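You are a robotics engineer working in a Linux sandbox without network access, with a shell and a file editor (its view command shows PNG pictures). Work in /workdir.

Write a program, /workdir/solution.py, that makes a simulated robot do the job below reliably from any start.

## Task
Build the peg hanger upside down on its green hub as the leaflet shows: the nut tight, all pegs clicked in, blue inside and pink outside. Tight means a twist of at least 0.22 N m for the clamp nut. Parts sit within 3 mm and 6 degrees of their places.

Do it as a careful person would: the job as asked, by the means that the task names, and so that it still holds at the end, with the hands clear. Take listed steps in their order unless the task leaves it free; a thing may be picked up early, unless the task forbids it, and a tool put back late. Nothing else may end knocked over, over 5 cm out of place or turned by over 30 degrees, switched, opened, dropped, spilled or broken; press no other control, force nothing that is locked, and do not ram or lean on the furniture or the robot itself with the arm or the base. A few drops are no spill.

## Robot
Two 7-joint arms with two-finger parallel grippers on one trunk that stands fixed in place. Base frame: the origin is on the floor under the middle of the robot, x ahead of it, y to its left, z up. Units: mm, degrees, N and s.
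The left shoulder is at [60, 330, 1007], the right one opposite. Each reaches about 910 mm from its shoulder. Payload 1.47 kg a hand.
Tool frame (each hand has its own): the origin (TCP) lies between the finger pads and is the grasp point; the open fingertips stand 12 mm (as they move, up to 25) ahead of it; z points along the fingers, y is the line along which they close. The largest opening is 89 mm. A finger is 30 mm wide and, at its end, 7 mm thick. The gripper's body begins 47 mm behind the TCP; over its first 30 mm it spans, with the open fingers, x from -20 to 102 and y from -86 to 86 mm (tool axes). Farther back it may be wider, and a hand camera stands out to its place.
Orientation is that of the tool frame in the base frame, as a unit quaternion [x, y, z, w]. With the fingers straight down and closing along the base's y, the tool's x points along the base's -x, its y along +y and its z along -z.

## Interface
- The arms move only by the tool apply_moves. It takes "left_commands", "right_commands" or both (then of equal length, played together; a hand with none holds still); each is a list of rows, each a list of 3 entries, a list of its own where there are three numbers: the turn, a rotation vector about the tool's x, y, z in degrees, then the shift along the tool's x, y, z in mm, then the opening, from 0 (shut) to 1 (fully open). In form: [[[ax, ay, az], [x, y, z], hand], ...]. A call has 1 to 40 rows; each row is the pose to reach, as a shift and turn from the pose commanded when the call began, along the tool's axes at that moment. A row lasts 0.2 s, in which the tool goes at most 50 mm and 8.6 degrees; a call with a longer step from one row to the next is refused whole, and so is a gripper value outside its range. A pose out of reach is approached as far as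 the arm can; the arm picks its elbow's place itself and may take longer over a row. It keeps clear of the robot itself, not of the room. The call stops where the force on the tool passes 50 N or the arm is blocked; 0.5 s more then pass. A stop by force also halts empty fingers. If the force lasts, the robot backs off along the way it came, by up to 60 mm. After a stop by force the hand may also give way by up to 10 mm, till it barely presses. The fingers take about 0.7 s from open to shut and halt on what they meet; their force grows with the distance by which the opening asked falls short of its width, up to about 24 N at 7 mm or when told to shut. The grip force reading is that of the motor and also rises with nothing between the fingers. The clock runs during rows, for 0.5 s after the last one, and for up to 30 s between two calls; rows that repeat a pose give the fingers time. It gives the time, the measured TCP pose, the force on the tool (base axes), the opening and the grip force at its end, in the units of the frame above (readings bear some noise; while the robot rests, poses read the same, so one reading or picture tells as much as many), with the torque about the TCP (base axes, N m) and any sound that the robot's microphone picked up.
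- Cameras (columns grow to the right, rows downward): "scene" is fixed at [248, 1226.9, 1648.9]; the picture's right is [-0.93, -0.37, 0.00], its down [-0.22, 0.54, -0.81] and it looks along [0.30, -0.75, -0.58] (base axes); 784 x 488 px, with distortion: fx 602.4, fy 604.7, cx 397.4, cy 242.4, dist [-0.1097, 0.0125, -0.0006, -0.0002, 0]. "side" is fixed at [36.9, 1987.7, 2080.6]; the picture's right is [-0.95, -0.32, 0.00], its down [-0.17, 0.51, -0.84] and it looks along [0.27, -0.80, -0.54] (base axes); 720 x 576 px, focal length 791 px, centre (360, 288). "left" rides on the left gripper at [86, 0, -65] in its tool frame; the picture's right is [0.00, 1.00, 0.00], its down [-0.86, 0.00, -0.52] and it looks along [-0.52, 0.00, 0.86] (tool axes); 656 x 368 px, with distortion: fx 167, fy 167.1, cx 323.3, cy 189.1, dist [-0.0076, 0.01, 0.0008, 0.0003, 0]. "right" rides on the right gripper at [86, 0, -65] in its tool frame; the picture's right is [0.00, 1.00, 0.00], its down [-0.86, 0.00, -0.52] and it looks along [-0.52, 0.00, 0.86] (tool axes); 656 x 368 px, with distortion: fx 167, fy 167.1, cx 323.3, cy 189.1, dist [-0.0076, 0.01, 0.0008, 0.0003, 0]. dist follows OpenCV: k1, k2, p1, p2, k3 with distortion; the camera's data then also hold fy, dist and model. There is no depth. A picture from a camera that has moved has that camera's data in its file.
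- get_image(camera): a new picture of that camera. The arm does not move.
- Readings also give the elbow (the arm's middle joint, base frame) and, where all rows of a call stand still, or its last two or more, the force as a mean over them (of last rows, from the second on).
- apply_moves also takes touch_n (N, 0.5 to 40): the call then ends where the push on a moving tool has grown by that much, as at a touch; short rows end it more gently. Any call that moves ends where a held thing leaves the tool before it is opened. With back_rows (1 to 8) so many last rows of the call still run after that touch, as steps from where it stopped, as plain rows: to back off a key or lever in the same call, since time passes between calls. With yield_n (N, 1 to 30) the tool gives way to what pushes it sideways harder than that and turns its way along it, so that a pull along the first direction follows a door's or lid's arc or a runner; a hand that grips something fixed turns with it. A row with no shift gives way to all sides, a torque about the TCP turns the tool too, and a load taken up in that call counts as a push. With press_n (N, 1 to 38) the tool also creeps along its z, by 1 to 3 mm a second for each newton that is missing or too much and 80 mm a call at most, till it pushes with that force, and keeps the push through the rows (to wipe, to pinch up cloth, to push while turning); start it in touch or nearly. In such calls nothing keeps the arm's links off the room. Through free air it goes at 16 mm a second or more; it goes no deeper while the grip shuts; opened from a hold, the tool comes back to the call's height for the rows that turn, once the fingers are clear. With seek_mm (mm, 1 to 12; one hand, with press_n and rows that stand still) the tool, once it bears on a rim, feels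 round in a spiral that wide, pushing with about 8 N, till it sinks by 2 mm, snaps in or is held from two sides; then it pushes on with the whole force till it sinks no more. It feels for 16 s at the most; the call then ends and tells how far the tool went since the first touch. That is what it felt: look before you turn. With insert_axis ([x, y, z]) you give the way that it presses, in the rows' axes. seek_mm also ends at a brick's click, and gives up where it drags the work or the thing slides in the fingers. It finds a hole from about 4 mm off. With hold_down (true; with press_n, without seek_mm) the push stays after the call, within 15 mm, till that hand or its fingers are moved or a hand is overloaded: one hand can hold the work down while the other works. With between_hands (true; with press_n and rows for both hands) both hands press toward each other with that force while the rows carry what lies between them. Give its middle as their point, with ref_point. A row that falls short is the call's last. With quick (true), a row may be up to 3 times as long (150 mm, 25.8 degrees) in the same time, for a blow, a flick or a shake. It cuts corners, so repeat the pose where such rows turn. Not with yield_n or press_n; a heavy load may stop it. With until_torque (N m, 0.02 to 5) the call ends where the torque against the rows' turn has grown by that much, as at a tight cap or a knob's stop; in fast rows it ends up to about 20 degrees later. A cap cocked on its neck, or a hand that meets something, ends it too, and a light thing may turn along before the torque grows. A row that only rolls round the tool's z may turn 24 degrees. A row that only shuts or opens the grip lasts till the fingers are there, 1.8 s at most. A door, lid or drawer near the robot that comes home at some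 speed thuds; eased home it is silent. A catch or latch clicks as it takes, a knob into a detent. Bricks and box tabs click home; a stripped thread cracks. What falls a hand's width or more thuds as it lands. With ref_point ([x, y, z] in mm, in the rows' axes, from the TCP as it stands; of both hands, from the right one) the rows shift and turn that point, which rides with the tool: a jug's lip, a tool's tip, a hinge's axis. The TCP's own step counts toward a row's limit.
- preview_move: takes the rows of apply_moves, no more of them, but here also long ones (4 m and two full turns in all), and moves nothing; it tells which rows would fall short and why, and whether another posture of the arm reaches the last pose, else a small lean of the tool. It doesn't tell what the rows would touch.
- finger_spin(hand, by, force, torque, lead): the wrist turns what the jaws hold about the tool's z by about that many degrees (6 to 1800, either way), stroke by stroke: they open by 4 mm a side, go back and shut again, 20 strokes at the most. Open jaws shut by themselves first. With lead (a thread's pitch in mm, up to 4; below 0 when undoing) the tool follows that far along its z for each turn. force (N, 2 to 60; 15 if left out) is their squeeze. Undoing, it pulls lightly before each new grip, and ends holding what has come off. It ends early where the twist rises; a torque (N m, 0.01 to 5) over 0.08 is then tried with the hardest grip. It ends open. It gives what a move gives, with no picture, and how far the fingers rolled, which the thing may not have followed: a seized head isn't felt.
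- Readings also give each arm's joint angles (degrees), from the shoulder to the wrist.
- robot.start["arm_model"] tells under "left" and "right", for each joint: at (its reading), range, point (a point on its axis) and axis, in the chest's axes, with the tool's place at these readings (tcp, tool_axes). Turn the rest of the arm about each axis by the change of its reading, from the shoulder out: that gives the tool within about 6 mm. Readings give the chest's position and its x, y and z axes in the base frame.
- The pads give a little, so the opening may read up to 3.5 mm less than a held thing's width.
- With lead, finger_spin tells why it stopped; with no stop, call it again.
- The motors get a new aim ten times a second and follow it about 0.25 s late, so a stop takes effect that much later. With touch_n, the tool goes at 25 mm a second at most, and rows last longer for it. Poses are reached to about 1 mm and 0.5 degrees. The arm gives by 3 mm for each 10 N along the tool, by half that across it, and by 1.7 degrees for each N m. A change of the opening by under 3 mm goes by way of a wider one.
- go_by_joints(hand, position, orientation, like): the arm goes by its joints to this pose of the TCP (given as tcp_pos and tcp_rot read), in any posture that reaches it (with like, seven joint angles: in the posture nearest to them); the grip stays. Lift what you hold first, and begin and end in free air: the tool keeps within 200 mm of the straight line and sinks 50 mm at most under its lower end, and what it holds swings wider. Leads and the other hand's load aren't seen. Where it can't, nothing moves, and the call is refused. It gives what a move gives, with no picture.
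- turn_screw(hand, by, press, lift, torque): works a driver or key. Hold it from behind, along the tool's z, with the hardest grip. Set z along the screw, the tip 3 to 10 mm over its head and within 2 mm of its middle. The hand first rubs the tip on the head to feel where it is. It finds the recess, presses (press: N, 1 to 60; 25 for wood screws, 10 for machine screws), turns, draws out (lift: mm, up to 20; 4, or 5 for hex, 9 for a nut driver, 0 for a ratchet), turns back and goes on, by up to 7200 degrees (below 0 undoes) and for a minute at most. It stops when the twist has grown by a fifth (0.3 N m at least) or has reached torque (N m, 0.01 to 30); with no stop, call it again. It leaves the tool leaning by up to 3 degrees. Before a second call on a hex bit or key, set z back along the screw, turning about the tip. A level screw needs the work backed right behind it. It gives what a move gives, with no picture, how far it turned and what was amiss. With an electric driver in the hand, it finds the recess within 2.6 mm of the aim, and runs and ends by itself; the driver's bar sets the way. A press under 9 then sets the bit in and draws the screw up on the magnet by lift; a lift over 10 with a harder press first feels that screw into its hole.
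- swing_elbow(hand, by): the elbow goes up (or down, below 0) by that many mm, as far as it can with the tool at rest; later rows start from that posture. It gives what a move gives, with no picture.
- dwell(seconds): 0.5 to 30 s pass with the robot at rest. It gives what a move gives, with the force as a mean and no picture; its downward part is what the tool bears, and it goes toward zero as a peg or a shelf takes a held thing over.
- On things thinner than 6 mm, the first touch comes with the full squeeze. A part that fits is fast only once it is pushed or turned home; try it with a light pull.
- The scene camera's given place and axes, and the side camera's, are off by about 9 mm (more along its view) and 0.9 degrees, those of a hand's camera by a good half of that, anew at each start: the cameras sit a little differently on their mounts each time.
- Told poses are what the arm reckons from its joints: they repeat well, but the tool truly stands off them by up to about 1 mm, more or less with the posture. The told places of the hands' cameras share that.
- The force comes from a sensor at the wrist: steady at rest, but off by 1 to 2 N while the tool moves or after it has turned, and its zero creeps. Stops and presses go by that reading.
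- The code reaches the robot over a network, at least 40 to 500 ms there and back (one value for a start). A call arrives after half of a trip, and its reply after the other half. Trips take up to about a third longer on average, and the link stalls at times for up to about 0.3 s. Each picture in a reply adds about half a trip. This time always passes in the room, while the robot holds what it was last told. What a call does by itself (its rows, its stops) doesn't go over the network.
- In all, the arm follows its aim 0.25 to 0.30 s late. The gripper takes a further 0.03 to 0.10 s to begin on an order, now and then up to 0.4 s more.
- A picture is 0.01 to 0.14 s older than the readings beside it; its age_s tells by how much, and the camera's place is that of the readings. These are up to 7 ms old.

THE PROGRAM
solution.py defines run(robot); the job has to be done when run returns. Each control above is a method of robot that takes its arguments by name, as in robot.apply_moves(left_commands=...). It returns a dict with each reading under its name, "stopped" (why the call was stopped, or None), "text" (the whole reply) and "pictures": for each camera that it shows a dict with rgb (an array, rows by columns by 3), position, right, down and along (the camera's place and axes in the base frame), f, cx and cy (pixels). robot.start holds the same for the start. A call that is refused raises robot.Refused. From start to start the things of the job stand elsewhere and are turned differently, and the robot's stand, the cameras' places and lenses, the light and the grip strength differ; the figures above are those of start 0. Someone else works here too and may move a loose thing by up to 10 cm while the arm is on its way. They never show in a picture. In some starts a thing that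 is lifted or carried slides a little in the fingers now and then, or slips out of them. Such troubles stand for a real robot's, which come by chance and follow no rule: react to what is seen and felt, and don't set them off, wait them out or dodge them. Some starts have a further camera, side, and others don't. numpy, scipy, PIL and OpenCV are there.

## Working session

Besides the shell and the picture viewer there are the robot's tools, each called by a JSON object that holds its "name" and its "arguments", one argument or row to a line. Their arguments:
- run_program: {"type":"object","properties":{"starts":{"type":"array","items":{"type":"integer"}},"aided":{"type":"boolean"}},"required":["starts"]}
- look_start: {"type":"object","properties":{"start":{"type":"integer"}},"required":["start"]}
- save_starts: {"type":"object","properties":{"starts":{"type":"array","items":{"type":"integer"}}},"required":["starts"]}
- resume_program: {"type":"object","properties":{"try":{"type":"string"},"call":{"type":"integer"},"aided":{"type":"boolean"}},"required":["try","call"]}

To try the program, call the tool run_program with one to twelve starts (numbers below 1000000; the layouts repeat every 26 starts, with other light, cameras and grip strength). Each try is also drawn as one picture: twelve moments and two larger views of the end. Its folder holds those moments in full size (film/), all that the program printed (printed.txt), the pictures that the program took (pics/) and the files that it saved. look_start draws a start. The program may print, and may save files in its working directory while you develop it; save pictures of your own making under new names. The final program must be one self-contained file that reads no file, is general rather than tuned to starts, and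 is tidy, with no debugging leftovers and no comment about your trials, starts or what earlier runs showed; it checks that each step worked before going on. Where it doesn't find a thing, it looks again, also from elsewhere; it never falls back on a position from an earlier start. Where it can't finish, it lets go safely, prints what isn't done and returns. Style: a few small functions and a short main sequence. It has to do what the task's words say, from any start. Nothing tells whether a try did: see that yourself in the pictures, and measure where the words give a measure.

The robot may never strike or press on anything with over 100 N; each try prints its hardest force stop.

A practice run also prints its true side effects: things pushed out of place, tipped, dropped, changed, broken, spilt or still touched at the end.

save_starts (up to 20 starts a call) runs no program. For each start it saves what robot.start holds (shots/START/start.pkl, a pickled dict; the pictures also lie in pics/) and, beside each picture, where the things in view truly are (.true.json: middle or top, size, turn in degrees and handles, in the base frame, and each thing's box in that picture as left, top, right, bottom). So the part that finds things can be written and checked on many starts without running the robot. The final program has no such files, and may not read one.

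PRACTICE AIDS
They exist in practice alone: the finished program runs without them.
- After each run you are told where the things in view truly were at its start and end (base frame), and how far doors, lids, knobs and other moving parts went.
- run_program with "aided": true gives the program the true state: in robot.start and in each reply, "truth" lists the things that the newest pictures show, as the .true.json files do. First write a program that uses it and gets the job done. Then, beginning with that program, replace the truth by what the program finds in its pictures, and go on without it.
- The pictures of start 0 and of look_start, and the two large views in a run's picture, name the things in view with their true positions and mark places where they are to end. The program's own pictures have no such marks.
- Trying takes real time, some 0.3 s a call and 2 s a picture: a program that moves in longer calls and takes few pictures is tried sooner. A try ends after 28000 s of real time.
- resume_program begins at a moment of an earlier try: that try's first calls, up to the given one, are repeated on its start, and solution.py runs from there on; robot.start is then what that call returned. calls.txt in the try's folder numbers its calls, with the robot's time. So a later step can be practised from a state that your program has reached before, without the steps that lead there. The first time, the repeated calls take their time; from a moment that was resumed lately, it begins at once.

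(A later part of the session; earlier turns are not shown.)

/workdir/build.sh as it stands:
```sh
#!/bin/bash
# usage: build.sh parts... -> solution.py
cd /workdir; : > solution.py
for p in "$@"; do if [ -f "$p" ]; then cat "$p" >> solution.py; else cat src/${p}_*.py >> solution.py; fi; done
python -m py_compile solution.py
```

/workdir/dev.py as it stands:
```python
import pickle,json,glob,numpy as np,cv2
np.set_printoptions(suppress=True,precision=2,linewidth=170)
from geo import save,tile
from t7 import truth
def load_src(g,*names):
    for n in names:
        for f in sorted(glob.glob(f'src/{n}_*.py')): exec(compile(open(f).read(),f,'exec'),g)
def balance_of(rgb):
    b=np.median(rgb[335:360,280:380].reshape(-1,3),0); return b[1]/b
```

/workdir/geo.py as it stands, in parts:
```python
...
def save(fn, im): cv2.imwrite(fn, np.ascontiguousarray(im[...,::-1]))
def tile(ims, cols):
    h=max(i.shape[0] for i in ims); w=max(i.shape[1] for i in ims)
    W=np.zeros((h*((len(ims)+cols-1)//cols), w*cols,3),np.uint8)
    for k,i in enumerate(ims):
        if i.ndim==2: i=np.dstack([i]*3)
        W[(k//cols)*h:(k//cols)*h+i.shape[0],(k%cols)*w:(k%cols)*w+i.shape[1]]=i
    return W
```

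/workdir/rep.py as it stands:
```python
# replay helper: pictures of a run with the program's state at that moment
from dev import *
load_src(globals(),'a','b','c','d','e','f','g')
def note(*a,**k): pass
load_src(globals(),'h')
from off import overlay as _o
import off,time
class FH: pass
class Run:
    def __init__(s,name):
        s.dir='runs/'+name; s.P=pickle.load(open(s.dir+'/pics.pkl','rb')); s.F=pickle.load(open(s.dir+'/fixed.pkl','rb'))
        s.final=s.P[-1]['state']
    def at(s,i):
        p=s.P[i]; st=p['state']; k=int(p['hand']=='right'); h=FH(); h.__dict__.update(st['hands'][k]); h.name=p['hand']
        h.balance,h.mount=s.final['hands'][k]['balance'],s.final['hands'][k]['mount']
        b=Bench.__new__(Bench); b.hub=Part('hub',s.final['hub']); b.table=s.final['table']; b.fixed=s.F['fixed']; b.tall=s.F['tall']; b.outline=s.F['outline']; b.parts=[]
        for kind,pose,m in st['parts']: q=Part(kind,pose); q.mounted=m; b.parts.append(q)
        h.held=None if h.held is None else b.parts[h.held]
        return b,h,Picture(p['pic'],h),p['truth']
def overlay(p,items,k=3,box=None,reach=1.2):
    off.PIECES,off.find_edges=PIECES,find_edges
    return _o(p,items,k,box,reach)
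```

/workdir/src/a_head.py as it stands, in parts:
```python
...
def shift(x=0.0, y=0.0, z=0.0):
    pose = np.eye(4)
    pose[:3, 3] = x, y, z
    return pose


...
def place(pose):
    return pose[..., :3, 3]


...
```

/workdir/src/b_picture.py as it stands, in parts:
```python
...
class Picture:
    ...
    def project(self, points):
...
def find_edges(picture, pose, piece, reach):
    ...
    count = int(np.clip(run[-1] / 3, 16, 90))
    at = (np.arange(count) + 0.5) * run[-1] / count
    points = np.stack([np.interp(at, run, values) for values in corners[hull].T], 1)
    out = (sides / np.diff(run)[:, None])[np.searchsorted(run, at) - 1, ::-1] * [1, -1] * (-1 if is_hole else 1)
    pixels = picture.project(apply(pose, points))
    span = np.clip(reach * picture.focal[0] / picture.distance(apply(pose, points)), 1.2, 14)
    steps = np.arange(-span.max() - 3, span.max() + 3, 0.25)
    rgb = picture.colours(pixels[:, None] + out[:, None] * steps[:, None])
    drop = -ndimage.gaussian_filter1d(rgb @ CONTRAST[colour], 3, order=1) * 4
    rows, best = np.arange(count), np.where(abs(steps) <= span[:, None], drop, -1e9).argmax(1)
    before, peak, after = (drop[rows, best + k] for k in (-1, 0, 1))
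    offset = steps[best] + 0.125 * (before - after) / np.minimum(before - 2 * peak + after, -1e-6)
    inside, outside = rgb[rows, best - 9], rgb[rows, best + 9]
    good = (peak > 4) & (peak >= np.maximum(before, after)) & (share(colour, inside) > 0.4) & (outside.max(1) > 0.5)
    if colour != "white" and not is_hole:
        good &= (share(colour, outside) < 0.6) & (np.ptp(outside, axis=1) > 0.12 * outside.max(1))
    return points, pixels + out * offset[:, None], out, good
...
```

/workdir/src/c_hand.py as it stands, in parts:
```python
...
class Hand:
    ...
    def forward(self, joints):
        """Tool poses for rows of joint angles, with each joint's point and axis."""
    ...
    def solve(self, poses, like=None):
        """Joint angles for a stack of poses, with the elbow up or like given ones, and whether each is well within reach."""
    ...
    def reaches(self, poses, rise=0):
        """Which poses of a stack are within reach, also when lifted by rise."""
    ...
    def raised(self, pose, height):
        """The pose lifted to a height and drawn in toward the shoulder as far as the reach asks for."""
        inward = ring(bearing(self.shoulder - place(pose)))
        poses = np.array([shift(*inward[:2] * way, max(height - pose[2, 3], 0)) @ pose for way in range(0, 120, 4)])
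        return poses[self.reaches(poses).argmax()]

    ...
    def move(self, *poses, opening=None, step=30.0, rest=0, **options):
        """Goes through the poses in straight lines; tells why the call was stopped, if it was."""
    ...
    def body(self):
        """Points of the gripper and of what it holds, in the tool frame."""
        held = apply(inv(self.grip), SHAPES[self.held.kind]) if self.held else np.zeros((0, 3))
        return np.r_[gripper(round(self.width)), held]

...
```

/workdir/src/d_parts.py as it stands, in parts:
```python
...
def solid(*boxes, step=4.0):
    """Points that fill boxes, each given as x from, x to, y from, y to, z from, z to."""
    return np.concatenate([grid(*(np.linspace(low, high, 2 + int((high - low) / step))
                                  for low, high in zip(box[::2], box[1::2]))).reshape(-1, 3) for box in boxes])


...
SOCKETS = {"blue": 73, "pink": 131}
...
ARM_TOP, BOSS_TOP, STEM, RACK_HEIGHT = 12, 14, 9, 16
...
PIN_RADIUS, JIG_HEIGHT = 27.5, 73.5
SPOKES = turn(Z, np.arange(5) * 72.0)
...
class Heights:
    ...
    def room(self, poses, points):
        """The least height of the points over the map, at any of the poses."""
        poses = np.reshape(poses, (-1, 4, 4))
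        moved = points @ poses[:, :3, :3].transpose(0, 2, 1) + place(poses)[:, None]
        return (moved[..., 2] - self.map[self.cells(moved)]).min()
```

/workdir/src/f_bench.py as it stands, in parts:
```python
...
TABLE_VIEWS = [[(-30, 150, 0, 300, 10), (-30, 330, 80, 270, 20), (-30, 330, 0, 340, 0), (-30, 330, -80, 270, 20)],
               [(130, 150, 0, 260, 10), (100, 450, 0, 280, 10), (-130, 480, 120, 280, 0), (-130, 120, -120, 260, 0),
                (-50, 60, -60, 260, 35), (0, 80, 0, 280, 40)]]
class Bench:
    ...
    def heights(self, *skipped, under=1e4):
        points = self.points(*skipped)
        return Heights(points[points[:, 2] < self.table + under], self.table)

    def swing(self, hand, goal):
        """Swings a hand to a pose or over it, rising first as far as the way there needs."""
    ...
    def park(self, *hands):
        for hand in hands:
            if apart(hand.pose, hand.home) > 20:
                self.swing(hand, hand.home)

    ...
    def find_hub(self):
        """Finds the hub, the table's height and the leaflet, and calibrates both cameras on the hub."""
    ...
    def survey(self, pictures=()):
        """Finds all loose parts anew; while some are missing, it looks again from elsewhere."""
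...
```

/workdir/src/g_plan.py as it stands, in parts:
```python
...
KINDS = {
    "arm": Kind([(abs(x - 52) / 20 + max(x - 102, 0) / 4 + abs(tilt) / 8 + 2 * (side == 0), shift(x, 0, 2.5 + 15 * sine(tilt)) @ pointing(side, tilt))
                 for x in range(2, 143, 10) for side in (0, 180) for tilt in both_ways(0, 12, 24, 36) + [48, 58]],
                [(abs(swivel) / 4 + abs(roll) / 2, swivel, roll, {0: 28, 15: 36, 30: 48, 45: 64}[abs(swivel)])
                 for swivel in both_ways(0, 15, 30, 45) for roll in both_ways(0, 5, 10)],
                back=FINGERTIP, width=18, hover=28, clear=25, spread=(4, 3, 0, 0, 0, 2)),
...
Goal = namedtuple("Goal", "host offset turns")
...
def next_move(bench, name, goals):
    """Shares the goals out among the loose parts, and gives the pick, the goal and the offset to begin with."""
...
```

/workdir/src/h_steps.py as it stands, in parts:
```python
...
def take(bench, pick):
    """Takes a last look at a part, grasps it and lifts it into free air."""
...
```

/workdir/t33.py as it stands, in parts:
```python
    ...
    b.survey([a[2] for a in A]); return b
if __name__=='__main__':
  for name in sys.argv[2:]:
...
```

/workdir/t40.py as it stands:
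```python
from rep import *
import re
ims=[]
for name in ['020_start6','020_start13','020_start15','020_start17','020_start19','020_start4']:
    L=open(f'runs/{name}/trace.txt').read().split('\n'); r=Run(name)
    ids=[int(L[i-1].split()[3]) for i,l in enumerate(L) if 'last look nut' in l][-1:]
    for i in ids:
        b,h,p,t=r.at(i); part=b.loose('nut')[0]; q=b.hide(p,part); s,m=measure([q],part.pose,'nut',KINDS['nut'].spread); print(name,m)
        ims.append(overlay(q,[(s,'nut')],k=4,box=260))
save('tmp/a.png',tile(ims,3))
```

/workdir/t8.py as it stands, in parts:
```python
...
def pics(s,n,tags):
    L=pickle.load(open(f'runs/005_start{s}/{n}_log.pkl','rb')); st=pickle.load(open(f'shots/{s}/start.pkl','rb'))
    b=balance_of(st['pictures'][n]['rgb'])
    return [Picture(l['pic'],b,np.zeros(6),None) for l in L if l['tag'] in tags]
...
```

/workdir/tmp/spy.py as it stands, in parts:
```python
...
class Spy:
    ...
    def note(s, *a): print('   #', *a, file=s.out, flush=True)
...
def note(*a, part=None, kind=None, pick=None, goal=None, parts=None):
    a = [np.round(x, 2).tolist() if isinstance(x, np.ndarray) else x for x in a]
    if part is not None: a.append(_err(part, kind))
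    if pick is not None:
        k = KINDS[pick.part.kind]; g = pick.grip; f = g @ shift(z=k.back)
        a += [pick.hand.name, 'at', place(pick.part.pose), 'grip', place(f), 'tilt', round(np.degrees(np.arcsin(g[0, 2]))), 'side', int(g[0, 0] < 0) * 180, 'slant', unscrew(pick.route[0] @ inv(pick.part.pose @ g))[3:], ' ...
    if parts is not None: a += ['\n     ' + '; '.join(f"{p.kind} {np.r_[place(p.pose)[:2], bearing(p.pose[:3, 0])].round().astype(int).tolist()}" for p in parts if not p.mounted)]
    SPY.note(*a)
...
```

View /workdir/tmp/a.png

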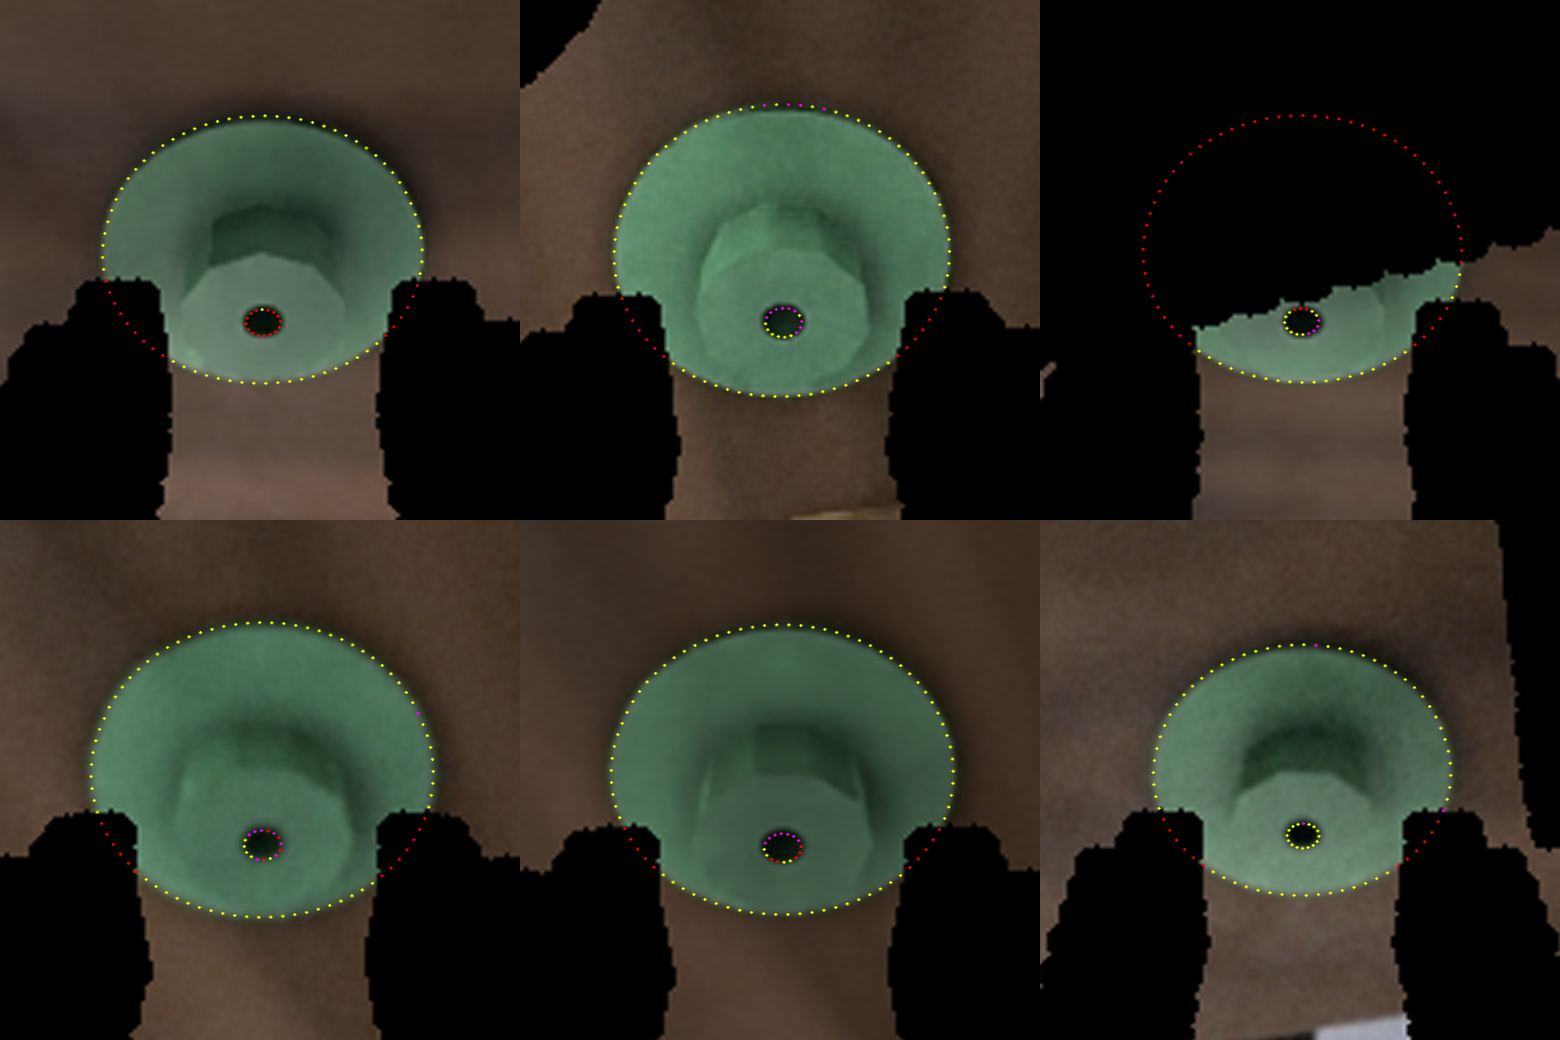

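```bash
cd /workdir && export OMP_NUM_THREADS=1 && sed -i 's/drop = -ndimage.gaussian_filter1d(rgb @ CONTRAST\[colour\], 3, order=1) \* 4/drop = -ndimage.gaussian_filter1d(rgb @ CONTRAST["white" if is_hole else colour], 3, order=1) * 4/' src/b_picture.py && python t40.py && python - <<'E'
import pickle
P=pickle.load(open('runs/018_start13/pics.pkl','rb'))
for t in P[110]['truth']:
    if t['name']!='swivel peg' or abs(t['centre'][2]-767)>.5: print(t)
E
```

```text
020_start6 [0.81 0.75]
020_start13 [0.78 0.44]
020_start15 [0.29 0.69]
020_start17 [0.83 0.94]
020_start19 [0.88 0.56]
020_start4 [0.79 1.  ]
{'name': 'hanger arm', 'centre': [675.0, 63.0, 801.0], 'size': [153.0, 18.0, 14.0], 'yaw': -70.0, 'tilt': 0, 'foot_top_z': [794.0, 808.0]}
{'name': 'hanger arm', 'centre': [669.0, 241.0, 801.0], 'size': [153.0, 18.0, 14.0], 'yaw': 75.0, 'tilt': 0, 'foot_top_z': [794.0, 808.0]}
{'name': 'hanger arm', 'centre': [569.0, 94.0, 801.0], 'size': [153.0, 18.0, 14.0], 'yaw': -142.0, 'tilt': 0, 'foot_top_z': [794.0, 808.0]}
{'name': 'hanger arm', 'centre': [566.0, 203.0, 801.0], 'size': [153.0, 18.0, 14.0], 'yaw': 146.0, 'tilt': 0, 'foot_top_z': [794.0, 808.0]}
{'name': 'hanger arm', 'centre': [736.0, 154.0, 801.0], 'size': [153.0, 18.0, 14.0], 'yaw': 2.0, 'tilt': 0, 'foot_top_z': [794.0, 808.0]}
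{'name': 'swivel peg', 'centre': [577.0, -144.0, 768.0], 'size': [18.0, 15.0, 81.0], 'yaw': -1.0, 'tilt': 16, 'foot_top_z': [727.0, 810.0]}
{'name': 'swivel peg', 'centre': [641.0, -236.0, 735.0], 'size': [18.0, 15.0, 81.0], 'yaw': 92.0, 'tilt': 107, 'foot_top_z': [715.0, 755.0]}
{'name': 'swivel peg', 'centre': [664.0, -145.0, 743.0], 'size': [18.0, 15.0, 81.0], 'yaw': -114.0, 'tilt': 91, 'foot_top_z': [734.0, 753.0]}
{'name': 'swivel peg', 'centre': [678.0, -203.0, 768.0], 'size': [18.0, 15.0, 81.0], 'yaw': 1.0, 'tilt': 14, 'foot_top_z': [727.0, 810.0]}
{'name': 'clamp nut', 'centre': [643.0, 150.0, 817.0], 'size': [72.0, 72.0, 22.0], 'yaw': -135.0, 'tilt': 0, 'foot_top_z': [806.0, 828.0]}
```

```bash
cd /workdir && cat > tmp/drop.py <<'E'

def _truth(bench):
    return SPY.robot.get_image(camera="scene")["truth"] + SPY.robot.get_image(camera="left")["truth"] + SPY.robot.get_image(camera="right")["truth"]

def drop_somewhere(bench, hand, goal_tool, rng):
    """dev only: lets the held part fall at a random point of its way"""
    part = hand.held
    if rng.random() < 0.3:
        hand.move(shift(z=-rng.uniform(0, 55)) @ hand.pose)
        where, hand.held = "lift", None
        hand.move(shift(z=20) @ hand.pose, opening=hand.width + 25, step=10)
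    else:
        tops = bench.heights(part)
        for height in min(hand.pose[2, 3], goal_tool[2, 3]) + np.arange(0, 400, 15):
            start = hand.raised(hand.pose, height)
            way = np.linspace(hand.solve(start, hand.joints)[0][0], hand.solve(hand.raised(goal_tool, height))[0][0], 50)
            if tops.room(hand.forward(way)[0], hand.body()) > 18:
                break
        hand.move(start)
        k = int(rng.integers(1, 42))
        hand.swing(way[k])
        ahead = hand.forward(way[k + 8:k + 9])[0][0]
        where, hand.held = f"swing {k}", None
        hand.move(ahead, opening=hand.width + 25, step=30)
    hand.move(rest=4)
    return where

def build(bench):
    bench.survey(bench.find_hub())
    rng = np.random.default_rng(int(abs(SPY.start["left_tcp_pos"][0] * 10 + SPY.start["right_tcp_pos"][1] * 1000)))
    turns = [(0, 0), (0, 180)]
    G = {"arm": [Goal(bench.hub, spoke @ shift(PIN_RADIUS), [(0, 0)]) for spoke in SPOKES],
         "nut": [Goal(bench.hub, shift(z=ARM_TOP), [(abs(yaw) / 90, yaw) for yaw in range(-180, 180, 15)])],
         **{c: [Goal(bench.hub, spoke @ shift(PIN_RADIUS + a, 0, 5), turns) for spoke in SPOKES] for c, a in SOCKETS.items()}}
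    log = []
    for name, count in (("arm", 4), ("nut", 1), ("blue", 3), ("pink", 3)):
        for _ in range(count):
            try:
                goal = G[name].pop(int(rng.integers(len(G[name]))))
                pick, goal, offset = next_move(bench, name, [goal])
                take(bench, pick)
                hand, part = pick.hand, pick.part
                before = SPY.robot.get_image(camera=hand.name)["truth"] + _truth(bench)
                tool = shift(z=KINDS[name].clear) @ goal.host.pose @ (goal.offset if offset is None else offset) @ hand.grip
                if not hand.reaches(tool)[0]:
                    tool = shift(*(place(tool) + place(hand.pose)) / 2 - place(hand.pose)) @ hand.pose
                where = drop_somewhere(bench, hand, tool, rng)
                bench.parts.remove(part)
                bench.park(hand)
                new = [t for t in _truth(bench) if all(t["centre"] != o["centre"] for o in before)]
                tname = {"arm": "hanger arm", "nut": "clamp nut"}.get(name, "swivel peg")
                new = [t for t in new if t["name"] == tname]
                if not new:
                    note("DROP", name, where, "not seen"); continue
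                t = min(new, key=lambda t: np.linalg.norm(np.array(t["centre"])[:2] - place(part.pose)[:2]))
                c = np.array(t["centre"])
                note("DROP", name, where, (c - place(bench.hub.pose))[:2].round(), "z", c[2], "tilt", t["tilt"], "yaw", t["yaw"], t["foot_top_z"])
                bench.fixed = np.r_[bench.fixed, solid((-50, 50, -50, 50, 0, 0)) + [c[0], c[1], t["foot_top_z"][1]]] if t["foot_top_z"][1] > 800 else bench.fixed
                if c[2] > 700 and (t["tilt"] > 3 or c[2] > {"arm": 728, "nut": 732}.get(name, 770)):
                    near = min(bench.hands, key=lambda h: np.linalg.norm(c - h.shoulder))
                    first = len(SPY.pics)
                    for view in ((-90, 170, 25), (0, 170, 0), (0, 170, 35), (90, 170, 25)):
                        bench.view(near, c, *view)
                    log.append((name, t, first))
            except Trouble as trouble:
                note("TROUBLE", trouble)
                for hand in bench.hands:
                    hand.held = None
                    hand.move(opening=50)
    first = len(SPY.pics)
    for views in TABLE_VIEWS:
        for hand in bench.hands:
            for x, y, yaw, *view in views:
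                bench.view(hand, place(bench.hub.pose) + [x, y * hand.side, -JIG_HEIGHT], yaw * hand.side, *view)
    pickle.dump((log, first), open("drops.pkl", "wb"))
E
./build.sh a b c d e f g h tmp/spy.py tmp/drop.py
```

```text
(no output)
```

{"name": "run_program", "arguments": {
  "starts": [27,28,30,31,34,35,43,47],
  "aided": true
}}

```text
start 27: the program ran to its end; ended at 777 s after 533 calls; force stops 0; side effects: none; picture: runs/021_start27/film.png
truly, at the start (base frame, mm): hanger arm middle [475.0, 412.0, 727.0], turned 70.0 degrees; hanger arm middle [577.0, 201.0, 727.0], turned -100.0 degrees; hanger arm middle [622.0, 416.0, 727.0], turned 157.0 degrees; hanger arm middle [780.0, 361.0, 727.0], turned 108.0 degrees; hanger arm middle [753.0, 191.0, 727.0], turned -99.0 degrees; swivel peg middle [532.0, -235.0, 767.0], turned 0.0 degrees; swivel peg middle [580.0, -235.0, 767.0], turned 0.0 degrees; swivel peg middle [628.0, -295.0, 767.0], turned 0.0 degrees; swivel peg middle [676.0, -235.0, 767.0], turned 0.0 degrees; swivel peg middle [532.0, -295.0, 767.0], turned 0.0 degrees; swivel peg middle [724.0, -295.0, 767.0], turned 0.0 degrees; swivel peg middle [628.0, -235.0, 767.0], turned 0.0 degrees; swivel peg middle [724.0, -235.0, 767.0], turned 0.0 degrees; swivel peg middle [676.0, -295.0, 767.0], turned 0.0 degrees; swivel peg middle [580.0, -295.0, 767.0], turned 0.0 degrees; clamp nut middle [572.0, -91.0, 731.0], turned 21.0 degrees
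truly, at the end (base frame, mm): hanger arm middle [540.0, 260.0, 727.0], turned 121.0 degrees; hanger arm middle [626.0, 181.0, 727.0], turned -94.0 degrees; hanger arm middle [619.0, 307.0, 727.0], turned 146.0 degrees; hanger arm middle [716.0, 222.0, 727.0], turned 85.0 degrees; hanger arm middle [754.0, 191.0, 727.0], turned -99.0 degrees; swivel peg middle [597.0, -159.0, 727.0], turned -171.0 degrees; swivel peg middle [704.0, -188.0, 727.0], turned 167.0 degrees; swivel peg middle [676.0, -235.0, 767.0], turned 0.0 degrees; swivel peg middle [532.0, -295.0, 767.0], turned 0.0 degrees; swivel peg middle [726.0, -303.0, 768.0], turned -4.0 degrees; swivel peg middle [628.0, -235.0, 767.0], turned 0.0 degrees; swivel peg middle [724.0, -235.0, 767.0], turned 0.0 degrees; swivel peg middle [709.0, -117.0, 727.0], turned -7.0 degrees; swivel peg middle [581.0, -295.0, 767.0], turned -26.0 degrees; clamp nut middle [591.0, -64.0, 731.0], turned 24.0 degrees
The peg hanger is built.

start 28: the program ran to its end; ended at 773 s after 555 calls; force stops 0; side effects: none; picture: runs/021_start28/film.png
truly, at the start (base frame, mm): hanger arm middle [378.0, 383.0, 727.0], turned 81.0 degrees; hanger arm middle [451.0, 348.0, 727.0], turned 94.0 degrees; hanger arm middle [501.0, 318.0, 727.0], turned -95.0 degrees; hanger arm middle [586.0, 280.0, 727.0], turned 97.0 degrees; hanger arm middle [479.0, 131.0, 727.0], turned 1.0 degrees; swivel peg middle [432.0, -285.0, 767.0], turned 0.0 degrees; swivel peg middle [480.0, -285.0, 767.0], turned 0.0 degrees; swivel peg middle [528.0, -345.0, 767.0], turned 0.0 degrees; swivel peg middle [576.0, -285.0, 767.0], turned 0.0 degrees; swivel peg middle [432.0, -345.0, 767.0], turned 0.0 degrees;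 swivel peg middle [624.0, -345.0, 767.0], turned 0.0 degrees; swivel peg middle [528.0, -285.0, 767.0], turned 0.0 degrees; swivel peg middle [624.0, -285.0, 767.0], turned 0.0 degrees; swivel peg middle [576.0, -345.0, 767.0], turned 0.0 degrees; swivel peg middle [480.0, -345.0, 767.0], turned 0.0 degrees; clamp nut middle [464.0, -173.0, 731.0], turned 25.0 degrees
truly, at the end (base frame, mm): 
The peg hanger is built.

start 30: the program ran to its end; ended at 700 s after 510 calls; force stops 0; side effects: none; picture: runs/021_start30/film.png
truly, at the start (base frame, mm): hanger arm middle [574.0, 166.0, 727.0], turned -161.0 degrees; hanger arm middle [802.0, 331.0, 727.0], turned -113.0 degrees; hanger arm middle [784.0, 102.0, 727.0], turned 129.0 degrees; hanger arm middle [461.0, 100.0, 727.0], turned -99.0 degrees; hanger arm middle [683.0, 301.0, 727.0], turned -97.0 degrees; swivel peg middle [532.0, -285.0, 767.0], turned 0.0 degrees; swivel peg middle [580.0, -285.0, 767.0], turned 0.0 degrees; swivel peg middle [628.0, -345.0, 767.0], turned 0.0 degrees; swivel peg middle [676.0, -285.0, 767.0], turned 0.0 degrees; swivel peg middle [532.0, -345.0, 767.0], turned 0.0 degrees; swivel peg middle [724.0, -345.0, 767.0], turned 0.0 degrees; swivel peg middle [628.0, -285.0, 767.0], turned 0.0 degrees; swivel peg middle [724.0, -285.0, 767.0], turned 0.0 degrees; swivel peg middle [676.0, -345.0, 767.0], turned 0.0 degrees; swivel peg middle [580.0, -345.0, 767.0], turned 0.0 degrees; clamp nut middle [519.0, -198.0, 731.0], turned -16.0 degrees
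truly, at the end (base frame, mm): hanger arm middle [567.0, 168.0, 739.0], turned 113.0 degrees; hanger arm middle [802.0, 331.0, 727.0], turned -113.0 degrees; hanger arm middle [784.0, 102.0, 727.0], turned 129.0 degrees; hanger arm middle [635.0, -22.0, 809.0], turned -79.0 degrees; hanger arm middle [624.0, 145.0, 729.0], turned 23.0 degrees; swivel peg middle [532.0, -285.0, 767.0], turned 0.0 degrees; swivel peg middle [580.0, -285.0, 767.0], turned 0.0 degrees; swivel peg middle [644.0, -331.0, 743.0], turned -35.0 degrees; swivel peg middle [676.0, -284.0, 767.0], turned -67.0 degrees; swivel peg middle [533.0, -345.0, 767.0], turned 17.0 degrees; swivel peg middle [733.0, -344.0, 768.0], turned -101.0 degrees; swivel peg middle [628.0, -285.0, 767.0], turned 0.0 degrees; swivel peg middle [724.0, -285.0, 767.0], turned 0.0 degrees; swivel peg middle [662.0, -108.0, 727.0], turned -93.0 degrees; swivel peg middle [580.0, -345.0, 767.0], turned 0.0 degrees; clamp nut middle [519.0, -199.0, 731.0], turned -12.0 degrees
The peg hanger is built.

start 31: the program ran to its end; ended at 845 s after 539 calls; force stops 0; side effects: none; picture: runs/021_start31/film.png
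truly, at the start (base frame, mm): hanger arm middle [386.0, 477.0, 727.0], turned 70.0 degrees; hanger arm middle [447.0, 447.0, 727.0], turned 90.0 degrees; hanger arm middle [434.0, 262.0, 727.0], turned -78.0 degrees; hanger arm middle [675.0, 219.0, 727.0], turned -95.0 degrees; hanger arm middle [533.0, 413.0, 727.0], turned 112.0 degrees; swivel peg middle [432.0, -185.0, 767.0], turned 0.0 degrees; swivel peg middle [480.0, -185.0, 767.0], turned 0.0 degrees; swivel peg middle [528.0, -245.0, 767.0], turned 0.0 degrees; swivel peg middle [576.0, -185.0, 767.0], turned 0.0 degrees; swivel peg middle [432.0, -245.0, 767.0], turned 0.0 degrees; swivel peg middle [624.0, -245.0, 767.0], turned 0.0 degrees; swivel peg middle [528.0, -185.0, 767.0], turned 0.0 degrees; swivel peg middle [624.0, -185.0, 767.0], turned 0.0 degrees; swivel peg middle [576.0, -245.0, 767.0], turned 0.0 degrees; swivel peg middle [480.0, -245.0, 767.0], turned 0.0 degrees; clamp nut middle [473.0, -94.0, 731.0], turned 87.0 degrees
truly, at the end (base frame, mm): hanger arm middle [386.0, 477.0, 727.0], turned 70.0 degrees; hanger arm middle [440.0, 447.0, 727.0], turned 82.0 degrees; hanger arm middle [452.0, 170.0, 727.0], turned -78.0 degrees; hanger arm middle [675.0, 219.0, 727.0], turned -95.0 degrees; hanger arm middle [626.0, 200.0, 772.0], turned -145.0 degrees; swivel peg middle [432.0, -185.0, 767.0], turned 0.0 degrees; swivel peg middle [507.0, -144.0, 727.0], turned -152.0 degrees; swivel peg middle [526.0, -119.0, 727.0], turned 27.0 degrees; swivel peg middle [577.0, -185.0, 767.0], turned -1.0 degrees; swivel peg middle [526.0, -25.0, 727.0], turned 38.0 degrees; swivel peg middle [552.0, -77.0, 727.0], turned 47.0 degrees; swivel peg middle [518.0, -217.0, 743.0], turned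 -29.0 degrees; swivel peg middle [634.0, -185.0, 768.0], turned -7.0 degrees; swivel peg middle [557.0, -127.0, 727.0], turned -32.0 degrees; swivel peg middle [457.0, -292.0, 727.0], turned -86.0 degrees; clamp nut middle [474.0, -95.0, 731.0], turned 86.0 degrees
The peg hanger is built.

start 34: the program ran to its end; ended at 713 s after 545 calls; force stops 0; side effects: none; picture: runs/021_start34/film.png
truly, at the start (base frame, mm): hanger arm middle [449.0, 212.0, 727.0], turned -154.0 degrees; hanger arm middle [405.0, 415.0, 727.0], turned -61.0 degrees; hanger arm middle [501.0, 368.0, 727.0], turned 94.0 degrees; hanger arm middle [607.0, 423.0, 727.0], turned 166.0 degrees; hanger arm middle [636.0, 268.0, 727.0], turned 91.0 degrees; swivel peg middle [432.0, -235.0, 767.0], turned 0.0 degrees; swivel peg middle [480.0, -235.0, 767.0], turned 0.0 degrees; swivel peg middle [528.0, -295.0, 767.0], turned 0.0 degrees; swivel peg middle [576.0, -235.0, 767.0], turned 0.0 degrees; swivel peg middle [432.0, -295.0, 767.0], turned 0.0 degrees; swivel peg middle [624.0, -295.0, 767.0], turned 0.0 degrees; swivel peg middle [528.0, -235.0, 767.0], turned 0.0 degrees; swivel peg middle [624.0, -235.0, 767.0], turned 0.0 degrees; swivel peg middle [576.0, -295.0, 767.0], turned 0.0 degrees; swivel peg middle [480.0, -295.0, 767.0], turned 0.0 degrees; clamp nut middle [430.0, -125.0, 731.0], turned -44.0 degrees
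truly, at the end (base frame, mm): hanger arm middle [448.0, 215.0, 727.0], turned -157.0 degrees; hanger arm middle [440.0, 383.0, 727.0], turned -100.0 degrees; hanger arm middle [708.0, 144.0, 727.0], turned 68.0 degrees; hanger arm middle [608.0, 432.0, 727.0], turned 166.0 degrees; hanger arm middle [630.0, 268.0, 727.0], turned 86.0 degrees; swivel peg middle [432.0, -235.0, 767.0], turned 0.0 degrees; swivel peg middle [585.0, -172.0, 732.0], turned -158.0 degrees; swivel peg middle [662.0, 138.0, 727.0], turned 133.0 degrees; swivel peg middle [576.0, -235.0, 767.0], turned 2.0 degrees; swivel peg middle [604.0, -163.0, 727.0], turned -2.0 degrees; swivel peg middle [552.0, -177.0, 727.0], turned 63.0 degrees; swivel peg middle [528.0, -235.0, 767.0], turned 0.0 degrees; swivel peg middle [637.0, -168.0, 727.0], turned -81.0 degrees; swivel peg middle [563.0, -98.0, 727.0], turned -60.0 degrees; swivel peg middle [480.0, -295.0, 767.0], turned 0.0 degrees; clamp nut middle [439.0, -116.0, 731.0], turned -53.0 degrees
The peg hanger is built.

start 35: the program ran to its end; ended at 535 s after 408 calls; force stops 0; side effects: none; picture: runs/021_start35/film.png
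truly, at the start (base frame, mm): hanger arm middle [481.0, 486.0, 727.0], turned 85.0 degrees; hanger arm middle [582.0, 330.0, 727.0], turned -177.0 degrees; hanger arm middle [561.0, 465.0, 727.0], turned 72.0 degrees; hanger arm middle [662.0, 517.0, 727.0], turned 98.0 degrees; hanger arm middle [767.0, 410.0, 727.0], turned -81.0 degrees; swivel peg middle [532.0, -135.0, 767.0], turned 0.0 degrees; swivel peg middle [580.0, -135.0, 767.0], turned 0.0 degrees; swivel peg middle [628.0, -195.0, 767.0], turned 0.0 degrees; swivel peg middle [676.0, -135.0, 767.0], turned 0.0 degrees; swivel peg middle [532.0, -195.0, 767.0], turned 0.0 degrees; swivel peg middle [724.0, -195.0, 767.0], turned 0.0 degrees; swivel peg middle [628.0, -135.0, 767.0], turned 0.0 degrees; swivel peg middle [724.0, -135.0, 767.0], turned 0.0 degrees; swivel peg middle [676.0, -195.0, 767.0], turned 0.0 degrees; swivel peg middle [580.0, -195.0, 767.0], turned 0.0 degrees; clamp nut middle [610.0, 33.0, 731.0], turned 153.0 degrees
truly, at the end (base frame, mm): hanger arm middle [481.0, 486.0, 727.0], turned 85.0 degrees; hanger arm middle [582.0, 331.0, 727.0], turned -178.0 degrees; hanger arm middle [561.0, 465.0, 727.0], turned 72.0 degrees; hanger arm middle [662.0, 518.0, 727.0], turned 100.0 degrees; hanger arm middle [773.0, 499.0, 727.0], turned -80.0 degrees; swivel peg middle [501.0, 219.0, 727.0], turned -122.0 degrees; swivel peg middle [580.0, -135.0, 767.0], turned 0.0 degrees; swivel peg middle [628.0, -195.0, 767.0], turned 0.0 degrees; swivel peg middle [676.0, -135.0, 767.0], turned 0.0 degrees; swivel peg middle [722.0, 78.0, 727.0], turned -42.0 degrees; swivel peg middle [724.0, -195.0, 767.0], turned 0.0 degrees; swivel peg middle [628.0, -135.0, 767.0], turned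 0.0 degrees; swivel peg middle [724.0, -135.0, 767.0], turned 0.0 degrees; swivel peg middle [671.0, 19.0, 727.0], turned 7.0 degrees; swivel peg middle [580.0, -195.0, 767.0], turned 0.0 degrees; clamp nut middle [607.0, 83.0, 731.0], turned 177.0 degrees
The peg hanger is built.

start 43: the program ran to its end; ended at 609 s after 423 calls; force stops 0; side effects: none; picture: runs/021_start43/film.png
truly, at the start (base frame, mm): hanger arm middle [537.0, 173.0, 727.0], turned -170.0 degrees; hanger arm middle [552.0, 393.0, 727.0], turned -125.0 degrees; hanger arm middle [420.0, 282.0, 727.0], turned -90.0 degrees; hanger arm middle [718.0, 128.0, 727.0], turned -84.0 degrees; hanger arm middle [694.0, 394.0, 727.0], turned -132.0 degrees; swivel peg middle [482.0, -285.0, 767.0], turned 0.0 degrees; swivel peg middle [530.0, -285.0, 767.0], turned 0.0 degrees; swivel peg middle [578.0, -345.0, 767.0], turned 0.0 degrees; swivel peg middle [626.0, -285.0, 767.0], turned 0.0 degrees; swivel peg middle [482.0, -345.0, 767.0], turned 0.0 degrees; swivel peg middle [674.0, -345.0, 767.0], turned 0.0 degrees; swivel peg middle [578.0, -285.0, 767.0], turned 0.0 degrees; swivel peg middle [674.0, -285.0, 767.0], turned 0.0 degrees; swivel peg middle [626.0, -345.0, 767.0], turned 0.0 degrees; swivel peg middle [530.0, -345.0, 767.0], turned 0.0 degrees; clamp nut middle [790.0, -83.0, 731.0], turned 92.0 degrees
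truly, at the end (base frame, mm): hanger arm middle [537.0, 173.0, 727.0], turned -170.0 degrees; hanger arm middle [552.0, 393.0, 727.0], turned -125.0 degrees; hanger arm middle [420.0, 282.0, 727.0], turned -90.0 degrees; hanger arm middle [718.0, 128.0, 727.0], turned -84.0 degrees; hanger arm middle [704.0, 451.0, 727.0], turned -134.0 degrees; swivel peg middle [482.0, -285.0, 767.0], turned 0.0 degrees; swivel peg middle [529.0, -285.0, 767.0], turned -1.0 degrees; swivel peg middle [557.0, -177.0, 727.0], turned 82.0 degrees; swivel peg middle [626.0, -285.0, 767.0], turned 0.0 degrees; swivel peg middle [482.0, -345.0, 767.0], turned 0.0 degrees; swivel peg middle [674.0, -345.0, 767.0], turned 1.0 degrees; swivel peg middle [548.0, -299.0, 743.0], turned 79.0 degrees; swivel peg middle [674.0, -285.0, 767.0], turned 0.0 degrees; swivel peg middle [564.0, -234.0, 727.0], turned -59.0 degrees; swivel peg middle [530.0, -344.0, 767.0], turned -23.0 degrees; clamp nut middle [668.0, -81.0, 756.0], turned -167.0 degrees
The peg hanger is built.

start 47: the program ran to its end; ended at 735 s after 528 calls; force stops 0; side effects: none; picture: runs/021_start47/film.png
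truly, at the start (base frame, mm): hanger arm middle [527.0, 209.0, 727.0], turned -78.0 degrees; hanger arm middle [453.0, 255.0, 727.0], turned -96.0 degrees; hanger arm middle [595.0, 208.0, 727.0], turned 95.0 degrees; hanger arm middle [299.0, 395.0, 727.0], turned -104.0 degrees; hanger arm middle [397.0, 426.0, 727.0], turned -91.0 degrees; swivel peg middle [332.0, -235.0, 767.0], turned 0.0 degrees; swivel peg middle [380.0, -235.0, 767.0], turned 0.0 degrees; swivel peg middle [428.0, -295.0, 767.0], turned 0.0 degrees; swivel peg middle [476.0, -235.0, 767.0], turned 0.0 degrees; swivel peg middle [332.0, -295.0, 767.0], turned 0.0 degrees; swivel peg middle [524.0, -295.0, 767.0], turned 0.0 degrees; swivel peg middle [428.0, -235.0, 767.0], turned 0.0 degrees; swivel peg middle [524.0, -235.0, 767.0], turned 0.0 degrees; swivel peg middle [476.0, -295.0, 767.0], turned 0.0 degrees; swivel peg middle [380.0, -295.0, 767.0], turned 0.0 degrees; clamp nut middle [602.0, -135.0, 731.0], turned -82.0 degrees
truly, at the end (base frame, mm): hanger arm middle [525.0, 212.0, 727.0], turned -79.0 degrees; hanger arm middle [425.0, 229.0, 729.0], turned -94.0 degrees; hanger arm middle [580.0, 144.0, 729.0], turned 32.0 degrees; hanger arm middle [374.0, 178.0, 729.0], turned -67.0 degrees; hanger arm middle [445.0, 271.0, 743.0], turned -144.0 degrees; swivel peg middle [332.0, -235.0, 767.0], turned 0.0 degrees; swivel peg middle [380.0, -235.0, 767.0], turned 0.0 degrees; swivel peg middle [422.0, -281.0, 743.0], turned -55.0 degrees; swivel peg middle [465.0, -239.0, 769.0], turned -5.0 degrees; swivel peg middle [332.0, -295.0, 767.0], turned 0.0 degrees; swivel peg middle [358.0, 106.0, 732.0], turned 48.0 degrees; swivel peg middle [428.0, -235.0, 767.0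], turned 0.0 degrees; swivel peg middle [496.0, -170.0, 727.0], turned -95.0 degrees; swivel peg middle [486.0, -295.0, 768.0], turned -15.0 degrees; swivel peg middle [381.0, -295.0, 767.0], turned -23.0 degrees; clamp nut middle [580.0, -95.0, 731.0], turned -74.0 degrees
The peg hanger is built.
```

```bash
cd /workdir; for k in arm nut blue pink; do grep -h "DROP $k" runs/021_*/trace.txt | sed 's/   # DROP //'; done | awk '{printf "%s | ", $0; if (NR%2==0) print ""}' | cut -c1-200; echo; grep  'TROUBLE' runs/021_*/trace.txt | cut -c1-200
```

```text
arm swing 8 [-17.0, 130.0] z 727.0 tilt 0 yaw -94.0 [720.0, 734.0] | arm swing 15 [-24.0, 256.0] z 727.0 tilt 0 yaw 146.0 [720.0, 734.0] | 
arm swing 20 [-103.0, 209.0] z 727.0 tilt 0 yaw 121.0 [720.0, 734.0] | arm swing 27 [111.0, 140.0] z 727.0 tilt 0 yaw -99.0 [720.0, 734.0] | 
arm swing 35 [-23.0, 155.0] z 739.0 tilt 94 yaw 46.0 [720.0, 758.0] | arm swing 39 [-68.0, 54.0] z 801.0 tilt 0 yaw -148.0 [794.0, 808.0] | 
arm swing 24 [-64.0, 182.0] z 746.0 tilt 15 yaw -73.0 [720.0, 772.0] | arm swing 28 [-22.0, 155.0] z 739.0 tilt 94 yaw 46.0 [720.0, 758.0] | 
arm swing 38 [-20.0, 147.0] z 729.0 tilt 90 yaw 24.0 [720.0, 738.0] | arm swing 17 [-19.0, 145.0] z 729.0 tilt 90 yaw 23.0 [720.0, 738.0] | 
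arm swing 31 [-8.0, -22.0] z 809.0 tilt 120 yaw -79.0 [784.0, 833.0] | arm lift [141.0, 102.0] z 727.0 tilt 0 yaw 129.0 [720.0, 734.0] | 
arm swing 28 [83.0, 99.0] z 772.0 tilt 36 yaw -145.0 [732.0, 812.0] | arm swing 28 [87.0, 218.0] z 727.0 tilt 0 yaw 86.0 [720.0, 734.0] | 
arm swing 8 [-103.0, 333.0] z 727.0 tilt 0 yaw -100.0 [720.0, 734.0] | arm lift [-95.0, 165.0] z 727.0 tilt 0 yaw -157.0 [720.0, 734.0] | 
arm lift [65.0, 382.0] z 727.0 tilt 0 yaw 166.0 [720.0, 734.0] | arm lift [19.0, 368.0] z 727.0 tilt 0 yaw 100.0 [720.0, 734.0] | 
arm lift [-61.0, 181.0] z 727.0 tilt 0 yaw -178.0 [720.0, 734.0] | arm swing 32 [-68.0, 129.0] z 729.0 tilt 90 yaw -68.0 [720.0, 738.0] | 
arm swing 24 [-18.0, 179.0] z 729.0 tilt 90 yaw -94.0 [720.0, 738.0] | arm swing 22 [2.0, 221.0] z 743.0 tilt 14 yaw -144.0 [720.0, 766.0] | 
arm swing 18 [137.0, 94.0] z 729.0 tilt 90 yaw 32.0 [720.0, 738.0] | nut swing 8 [-52.0, -115.0] z 731.0 tilt 0 yaw 24.0 [720.0, 742.0] | 
nut swing 39 [-37.0, -176.0] z 731.0 tilt 180 yaw -78.0 [720.0, 742.0] | nut lift [-124.0, -199.0] z 731.0 tilt 0 yaw -12.0 [720.0, 742.0] | 
nut lift [-69.0, -196.0] z 731.0 tilt 0 yaw 86.0 [720.0, 742.0] | nut swing 2 [-104.0, -166.0] z 731.0 tilt 0 yaw -53.0 [720.0, 742.0] | 
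nut swing 30 [-36.0, -67.0] z 731.0 tilt 0 yaw 177.0 [720.0, 742.0] | nut swing 40 [75.0, -81.0] z 756.0 tilt 68 yaw -167.0 [711.0, 801.0] | 
nut swing 13 [137.0, -145.0] z 731.0 tilt 0 yaw -74.0 [720.0, 742.0] | blue swing 13 [65.0, -161.0] z 727.0 tilt 94 yaw 8.0 [716.0, 739.0] | 
blue swing 25 [61.0, -239.0] z 727.0 tilt 94 yaw 167.0 [716.0, 739.0] | blue swing 38 [72.0, -107.0] z 727.0 tilt 91 yaw 15.0 [718.0, 735.0] | 
blue swing 13 [6.0, -213.0] z 727.0 tilt 91 yaw -70.0 [718.0, 735.0] | blue swing 35 not seen | 
blue swing 5 not seen | blue swing 22 [19.0, -108.0] z 727.0 tilt 94 yaw -93.0 [716.0, 739.0] | 
blue lift [1.0, -331.0] z 743.0 tilt 91 yaw -35.0 [734.0, 751.0] | blue lift [-110.0, -345.0] z 767.0 tilt 0 yaw 17.0 [727.0, 808.0] | 
blue swing 13 [-20.0, -215.0] z 729.0 tilt 94 yaw 114.0 [716.0, 742.0] | blue swing 23 [10.0, -228.0] z 727.0 tilt 91 yaw -33.0 [718.0, 735.0] | 
blue swing 39 [-17.0, -129.0] z 727.0 tilt 91 yaw 38.0 [718.0, 735.0] | blue swing 38 [119.0, 88.0] z 727.0 tilt 91 yaw 133.0 [718.0, 735.0] | 
blue swing 27 [20.0, -148.0] z 727.0 tilt 94 yaw -60.0 [716.0, 739.0] | blue swing 21 [59.0, -214.0] z 727.0 tilt 91 yaw -3.0 [718.0, 735.0] | 
blue swing 38 [28.0, -131.0] z 727.0 tilt 91 yaw 7.0 [718.0, 735.0] | blue swing 36 [79.0, -72.0] z 727.0 tilt 91 yaw -42.0 [718.0, 735.0] | 
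blue swing 39 [-142.0, 69.0] z 727.0 tilt 91 yaw -122.0 [718.0, 735.0] | blue swing 14 [-29.0, -234.0] z 727.0 tilt 91 yaw -59.0 [718.0, 735.0] | 
blue swing 19 [-36.0, -177.0] z 727.0 tilt 91 yaw 82.0 [718.0, 735.0] | blue swing 4 [-45.0, -299.0] z 743.0 tilt 94 yaw 79.0 [732.0, 755.0] | 
blue lift [-21.0, -331.0] z 743.0 tilt 91 yaw -55.0 [734.0, 751.0] | pink lift [83.0, -354.0] z 768.0 tilt 14 yaw -4.0 [727.0, 810.0] | 
pink swing 10 [-46.0, -210.0] z 727.0 tilt 94 yaw -171.0 [716.0, 739.0] | pink lift [-62.0, -346.0] z 767.0 tilt 0 yaw -26.0 [727.0, 808.0] | 
pink swing 32 not seen | pink swing 39 not seen | 
pink swing 20 not seen | pink lift [90.0, -344.0] z 768.0 tilt 15 yaw -101.0 [727.0, 810.0] | 
pink lift [-36.0, -245.0] z 727.0 tilt 94 yaw -152.0 [716.0, 739.0] | pink swing 37 [-17.0, -126.0] z 727.0 tilt 91 yaw 38.0 [718.0, 735.0] | 
pink lift [91.0, -286.0] z 768.0 tilt 15 yaw -7.0 [727.0, 810.0] | pink swing 15 [11.0, -225.0] z 727.0 tilt 91 yaw 66.0 [718.0, 735.0] | 
pink swing 15 [42.0, -222.0] z 732.0 tilt 81 yaw -159.0 [715.0, 749.0] | pink swing 8 [94.0, -218.0] z 727.0 tilt 94 yaw -81.0 [716.0, 739.0] | 
pink lift [81.0, -345.0] z 767.0 tilt 0 yaw 1.0 [727.0, 808.0] | pink lift [-63.0, -344.0] z 767.0 tilt 0 yaw -23.0 [727.0, 808.0] | 
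pink swing 2 [53.0, -220.0] z 727.0 tilt 91 yaw -95.0 [718.0, 735.0] | pink swing 40 [-85.0, 56.0] z 732.0 tilt 102 yaw 48.0 [715.0, 749.0] | 
pink lift [22.0, -289.0] z 769.0 tilt 19 yaw -5.0 [727.0, 810.0] | 

runs/021_start30/trace.txt:   # TROUBLE no pink peg is found within reach
runs/021_start30/trace.txt:   # TROUBLE no pink peg is found within reach
runs/021_start31/trace.txt:   # TROUBLE a part slipped out of the fingers
runs/021_start31/trace.txt:   # TROUBLE the hanger arm isn't where it was
runs/021_start31/trace.txt:   # TROUBLE the hanger arm isn't where it was
runs/021_start35/trace.txt:   # TROUBLE the hanger arm isn't where it was
runs/021_start35/trace.txt:   # TROUBLE the hanger arm isn't where it was
runs/021_start35/trace.txt:   # TROUBLE the pink peg isn't where it was
runs/021_start35/trace.txt:   # TROUBLE the pink peg isn't where it was
runs/021_start35/trace.txt:   # TROUBLE the pink peg isn't where it was
runs/021_start43/trace.txt:   # TROUBLE the hanger arm isn't where it was
runs/021_start43/trace.txt:   # TROUBLE the hanger arm isn't where it was
runs/021_start43/trace.txt:   # TROUBLE the hanger arm isn't where it was
runs/021_start43/trace.txt:   # TROUBLE the hanger arm isn't where it was
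runs/021_start43/trace.txt:   # TROUBLE no pink peg is found within reach
runs/021_start47/trace.txt:   # TROUBLE the blue peg isn't where it was
runs/021_start47/trace.txt:   # TROUBLE the blue peg isn't where it was
```

```bash
cd /workdir && export OMP_NUM_THREADS=1 && cat > t41.py <<'E'
from rep import *
import sys,glob
def drops():
    for d in sorted(glob.glob('runs/021_*')):
        log,first=pickle.load(open(d+'/drops.pkl','rb'))
        if log: r=Run(d[5:])
        for k,t,i in log: yield d[9:],r,k,t,i
if __name__=='__main__':
  ims=[]
  for name,r,k,t,i in drops():
    if k not in sys.argv[1].split(): continue
    row=[]
    for j in (1,2) if len(sys.argv)<3 else range(4):
        p=r.at(i+j)[2]; c=p.project(np.array(t['centre'])).round().astype(int); w=55 if k in SOCKETS else 85
        im=np.pad(np.clip(p.rgb*1.3,0,255).astype(np.uint8),((200,200),(200,200),(0,0)))[c[1]+200-w:c[1]+200+w,c[0]+200-w:c[0]+200+w]
        row.append(cv2.resize(im,(220,220) if k in SOCKETS else (320,320),interpolation=cv2.INTER_CUBIC))
    im=np.hstack(row); cv2.putText(im,f"{name} {i} t{t['tilt']}",(3,14),0,.5,(255,255,0),1); ims.append(im)
  save('tmp/a.png',tile(ims[:24],4 if 'blue' in sys.argv[1] else 3))
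E
python t41.py "arm nut"
```

```text
(no output)
```

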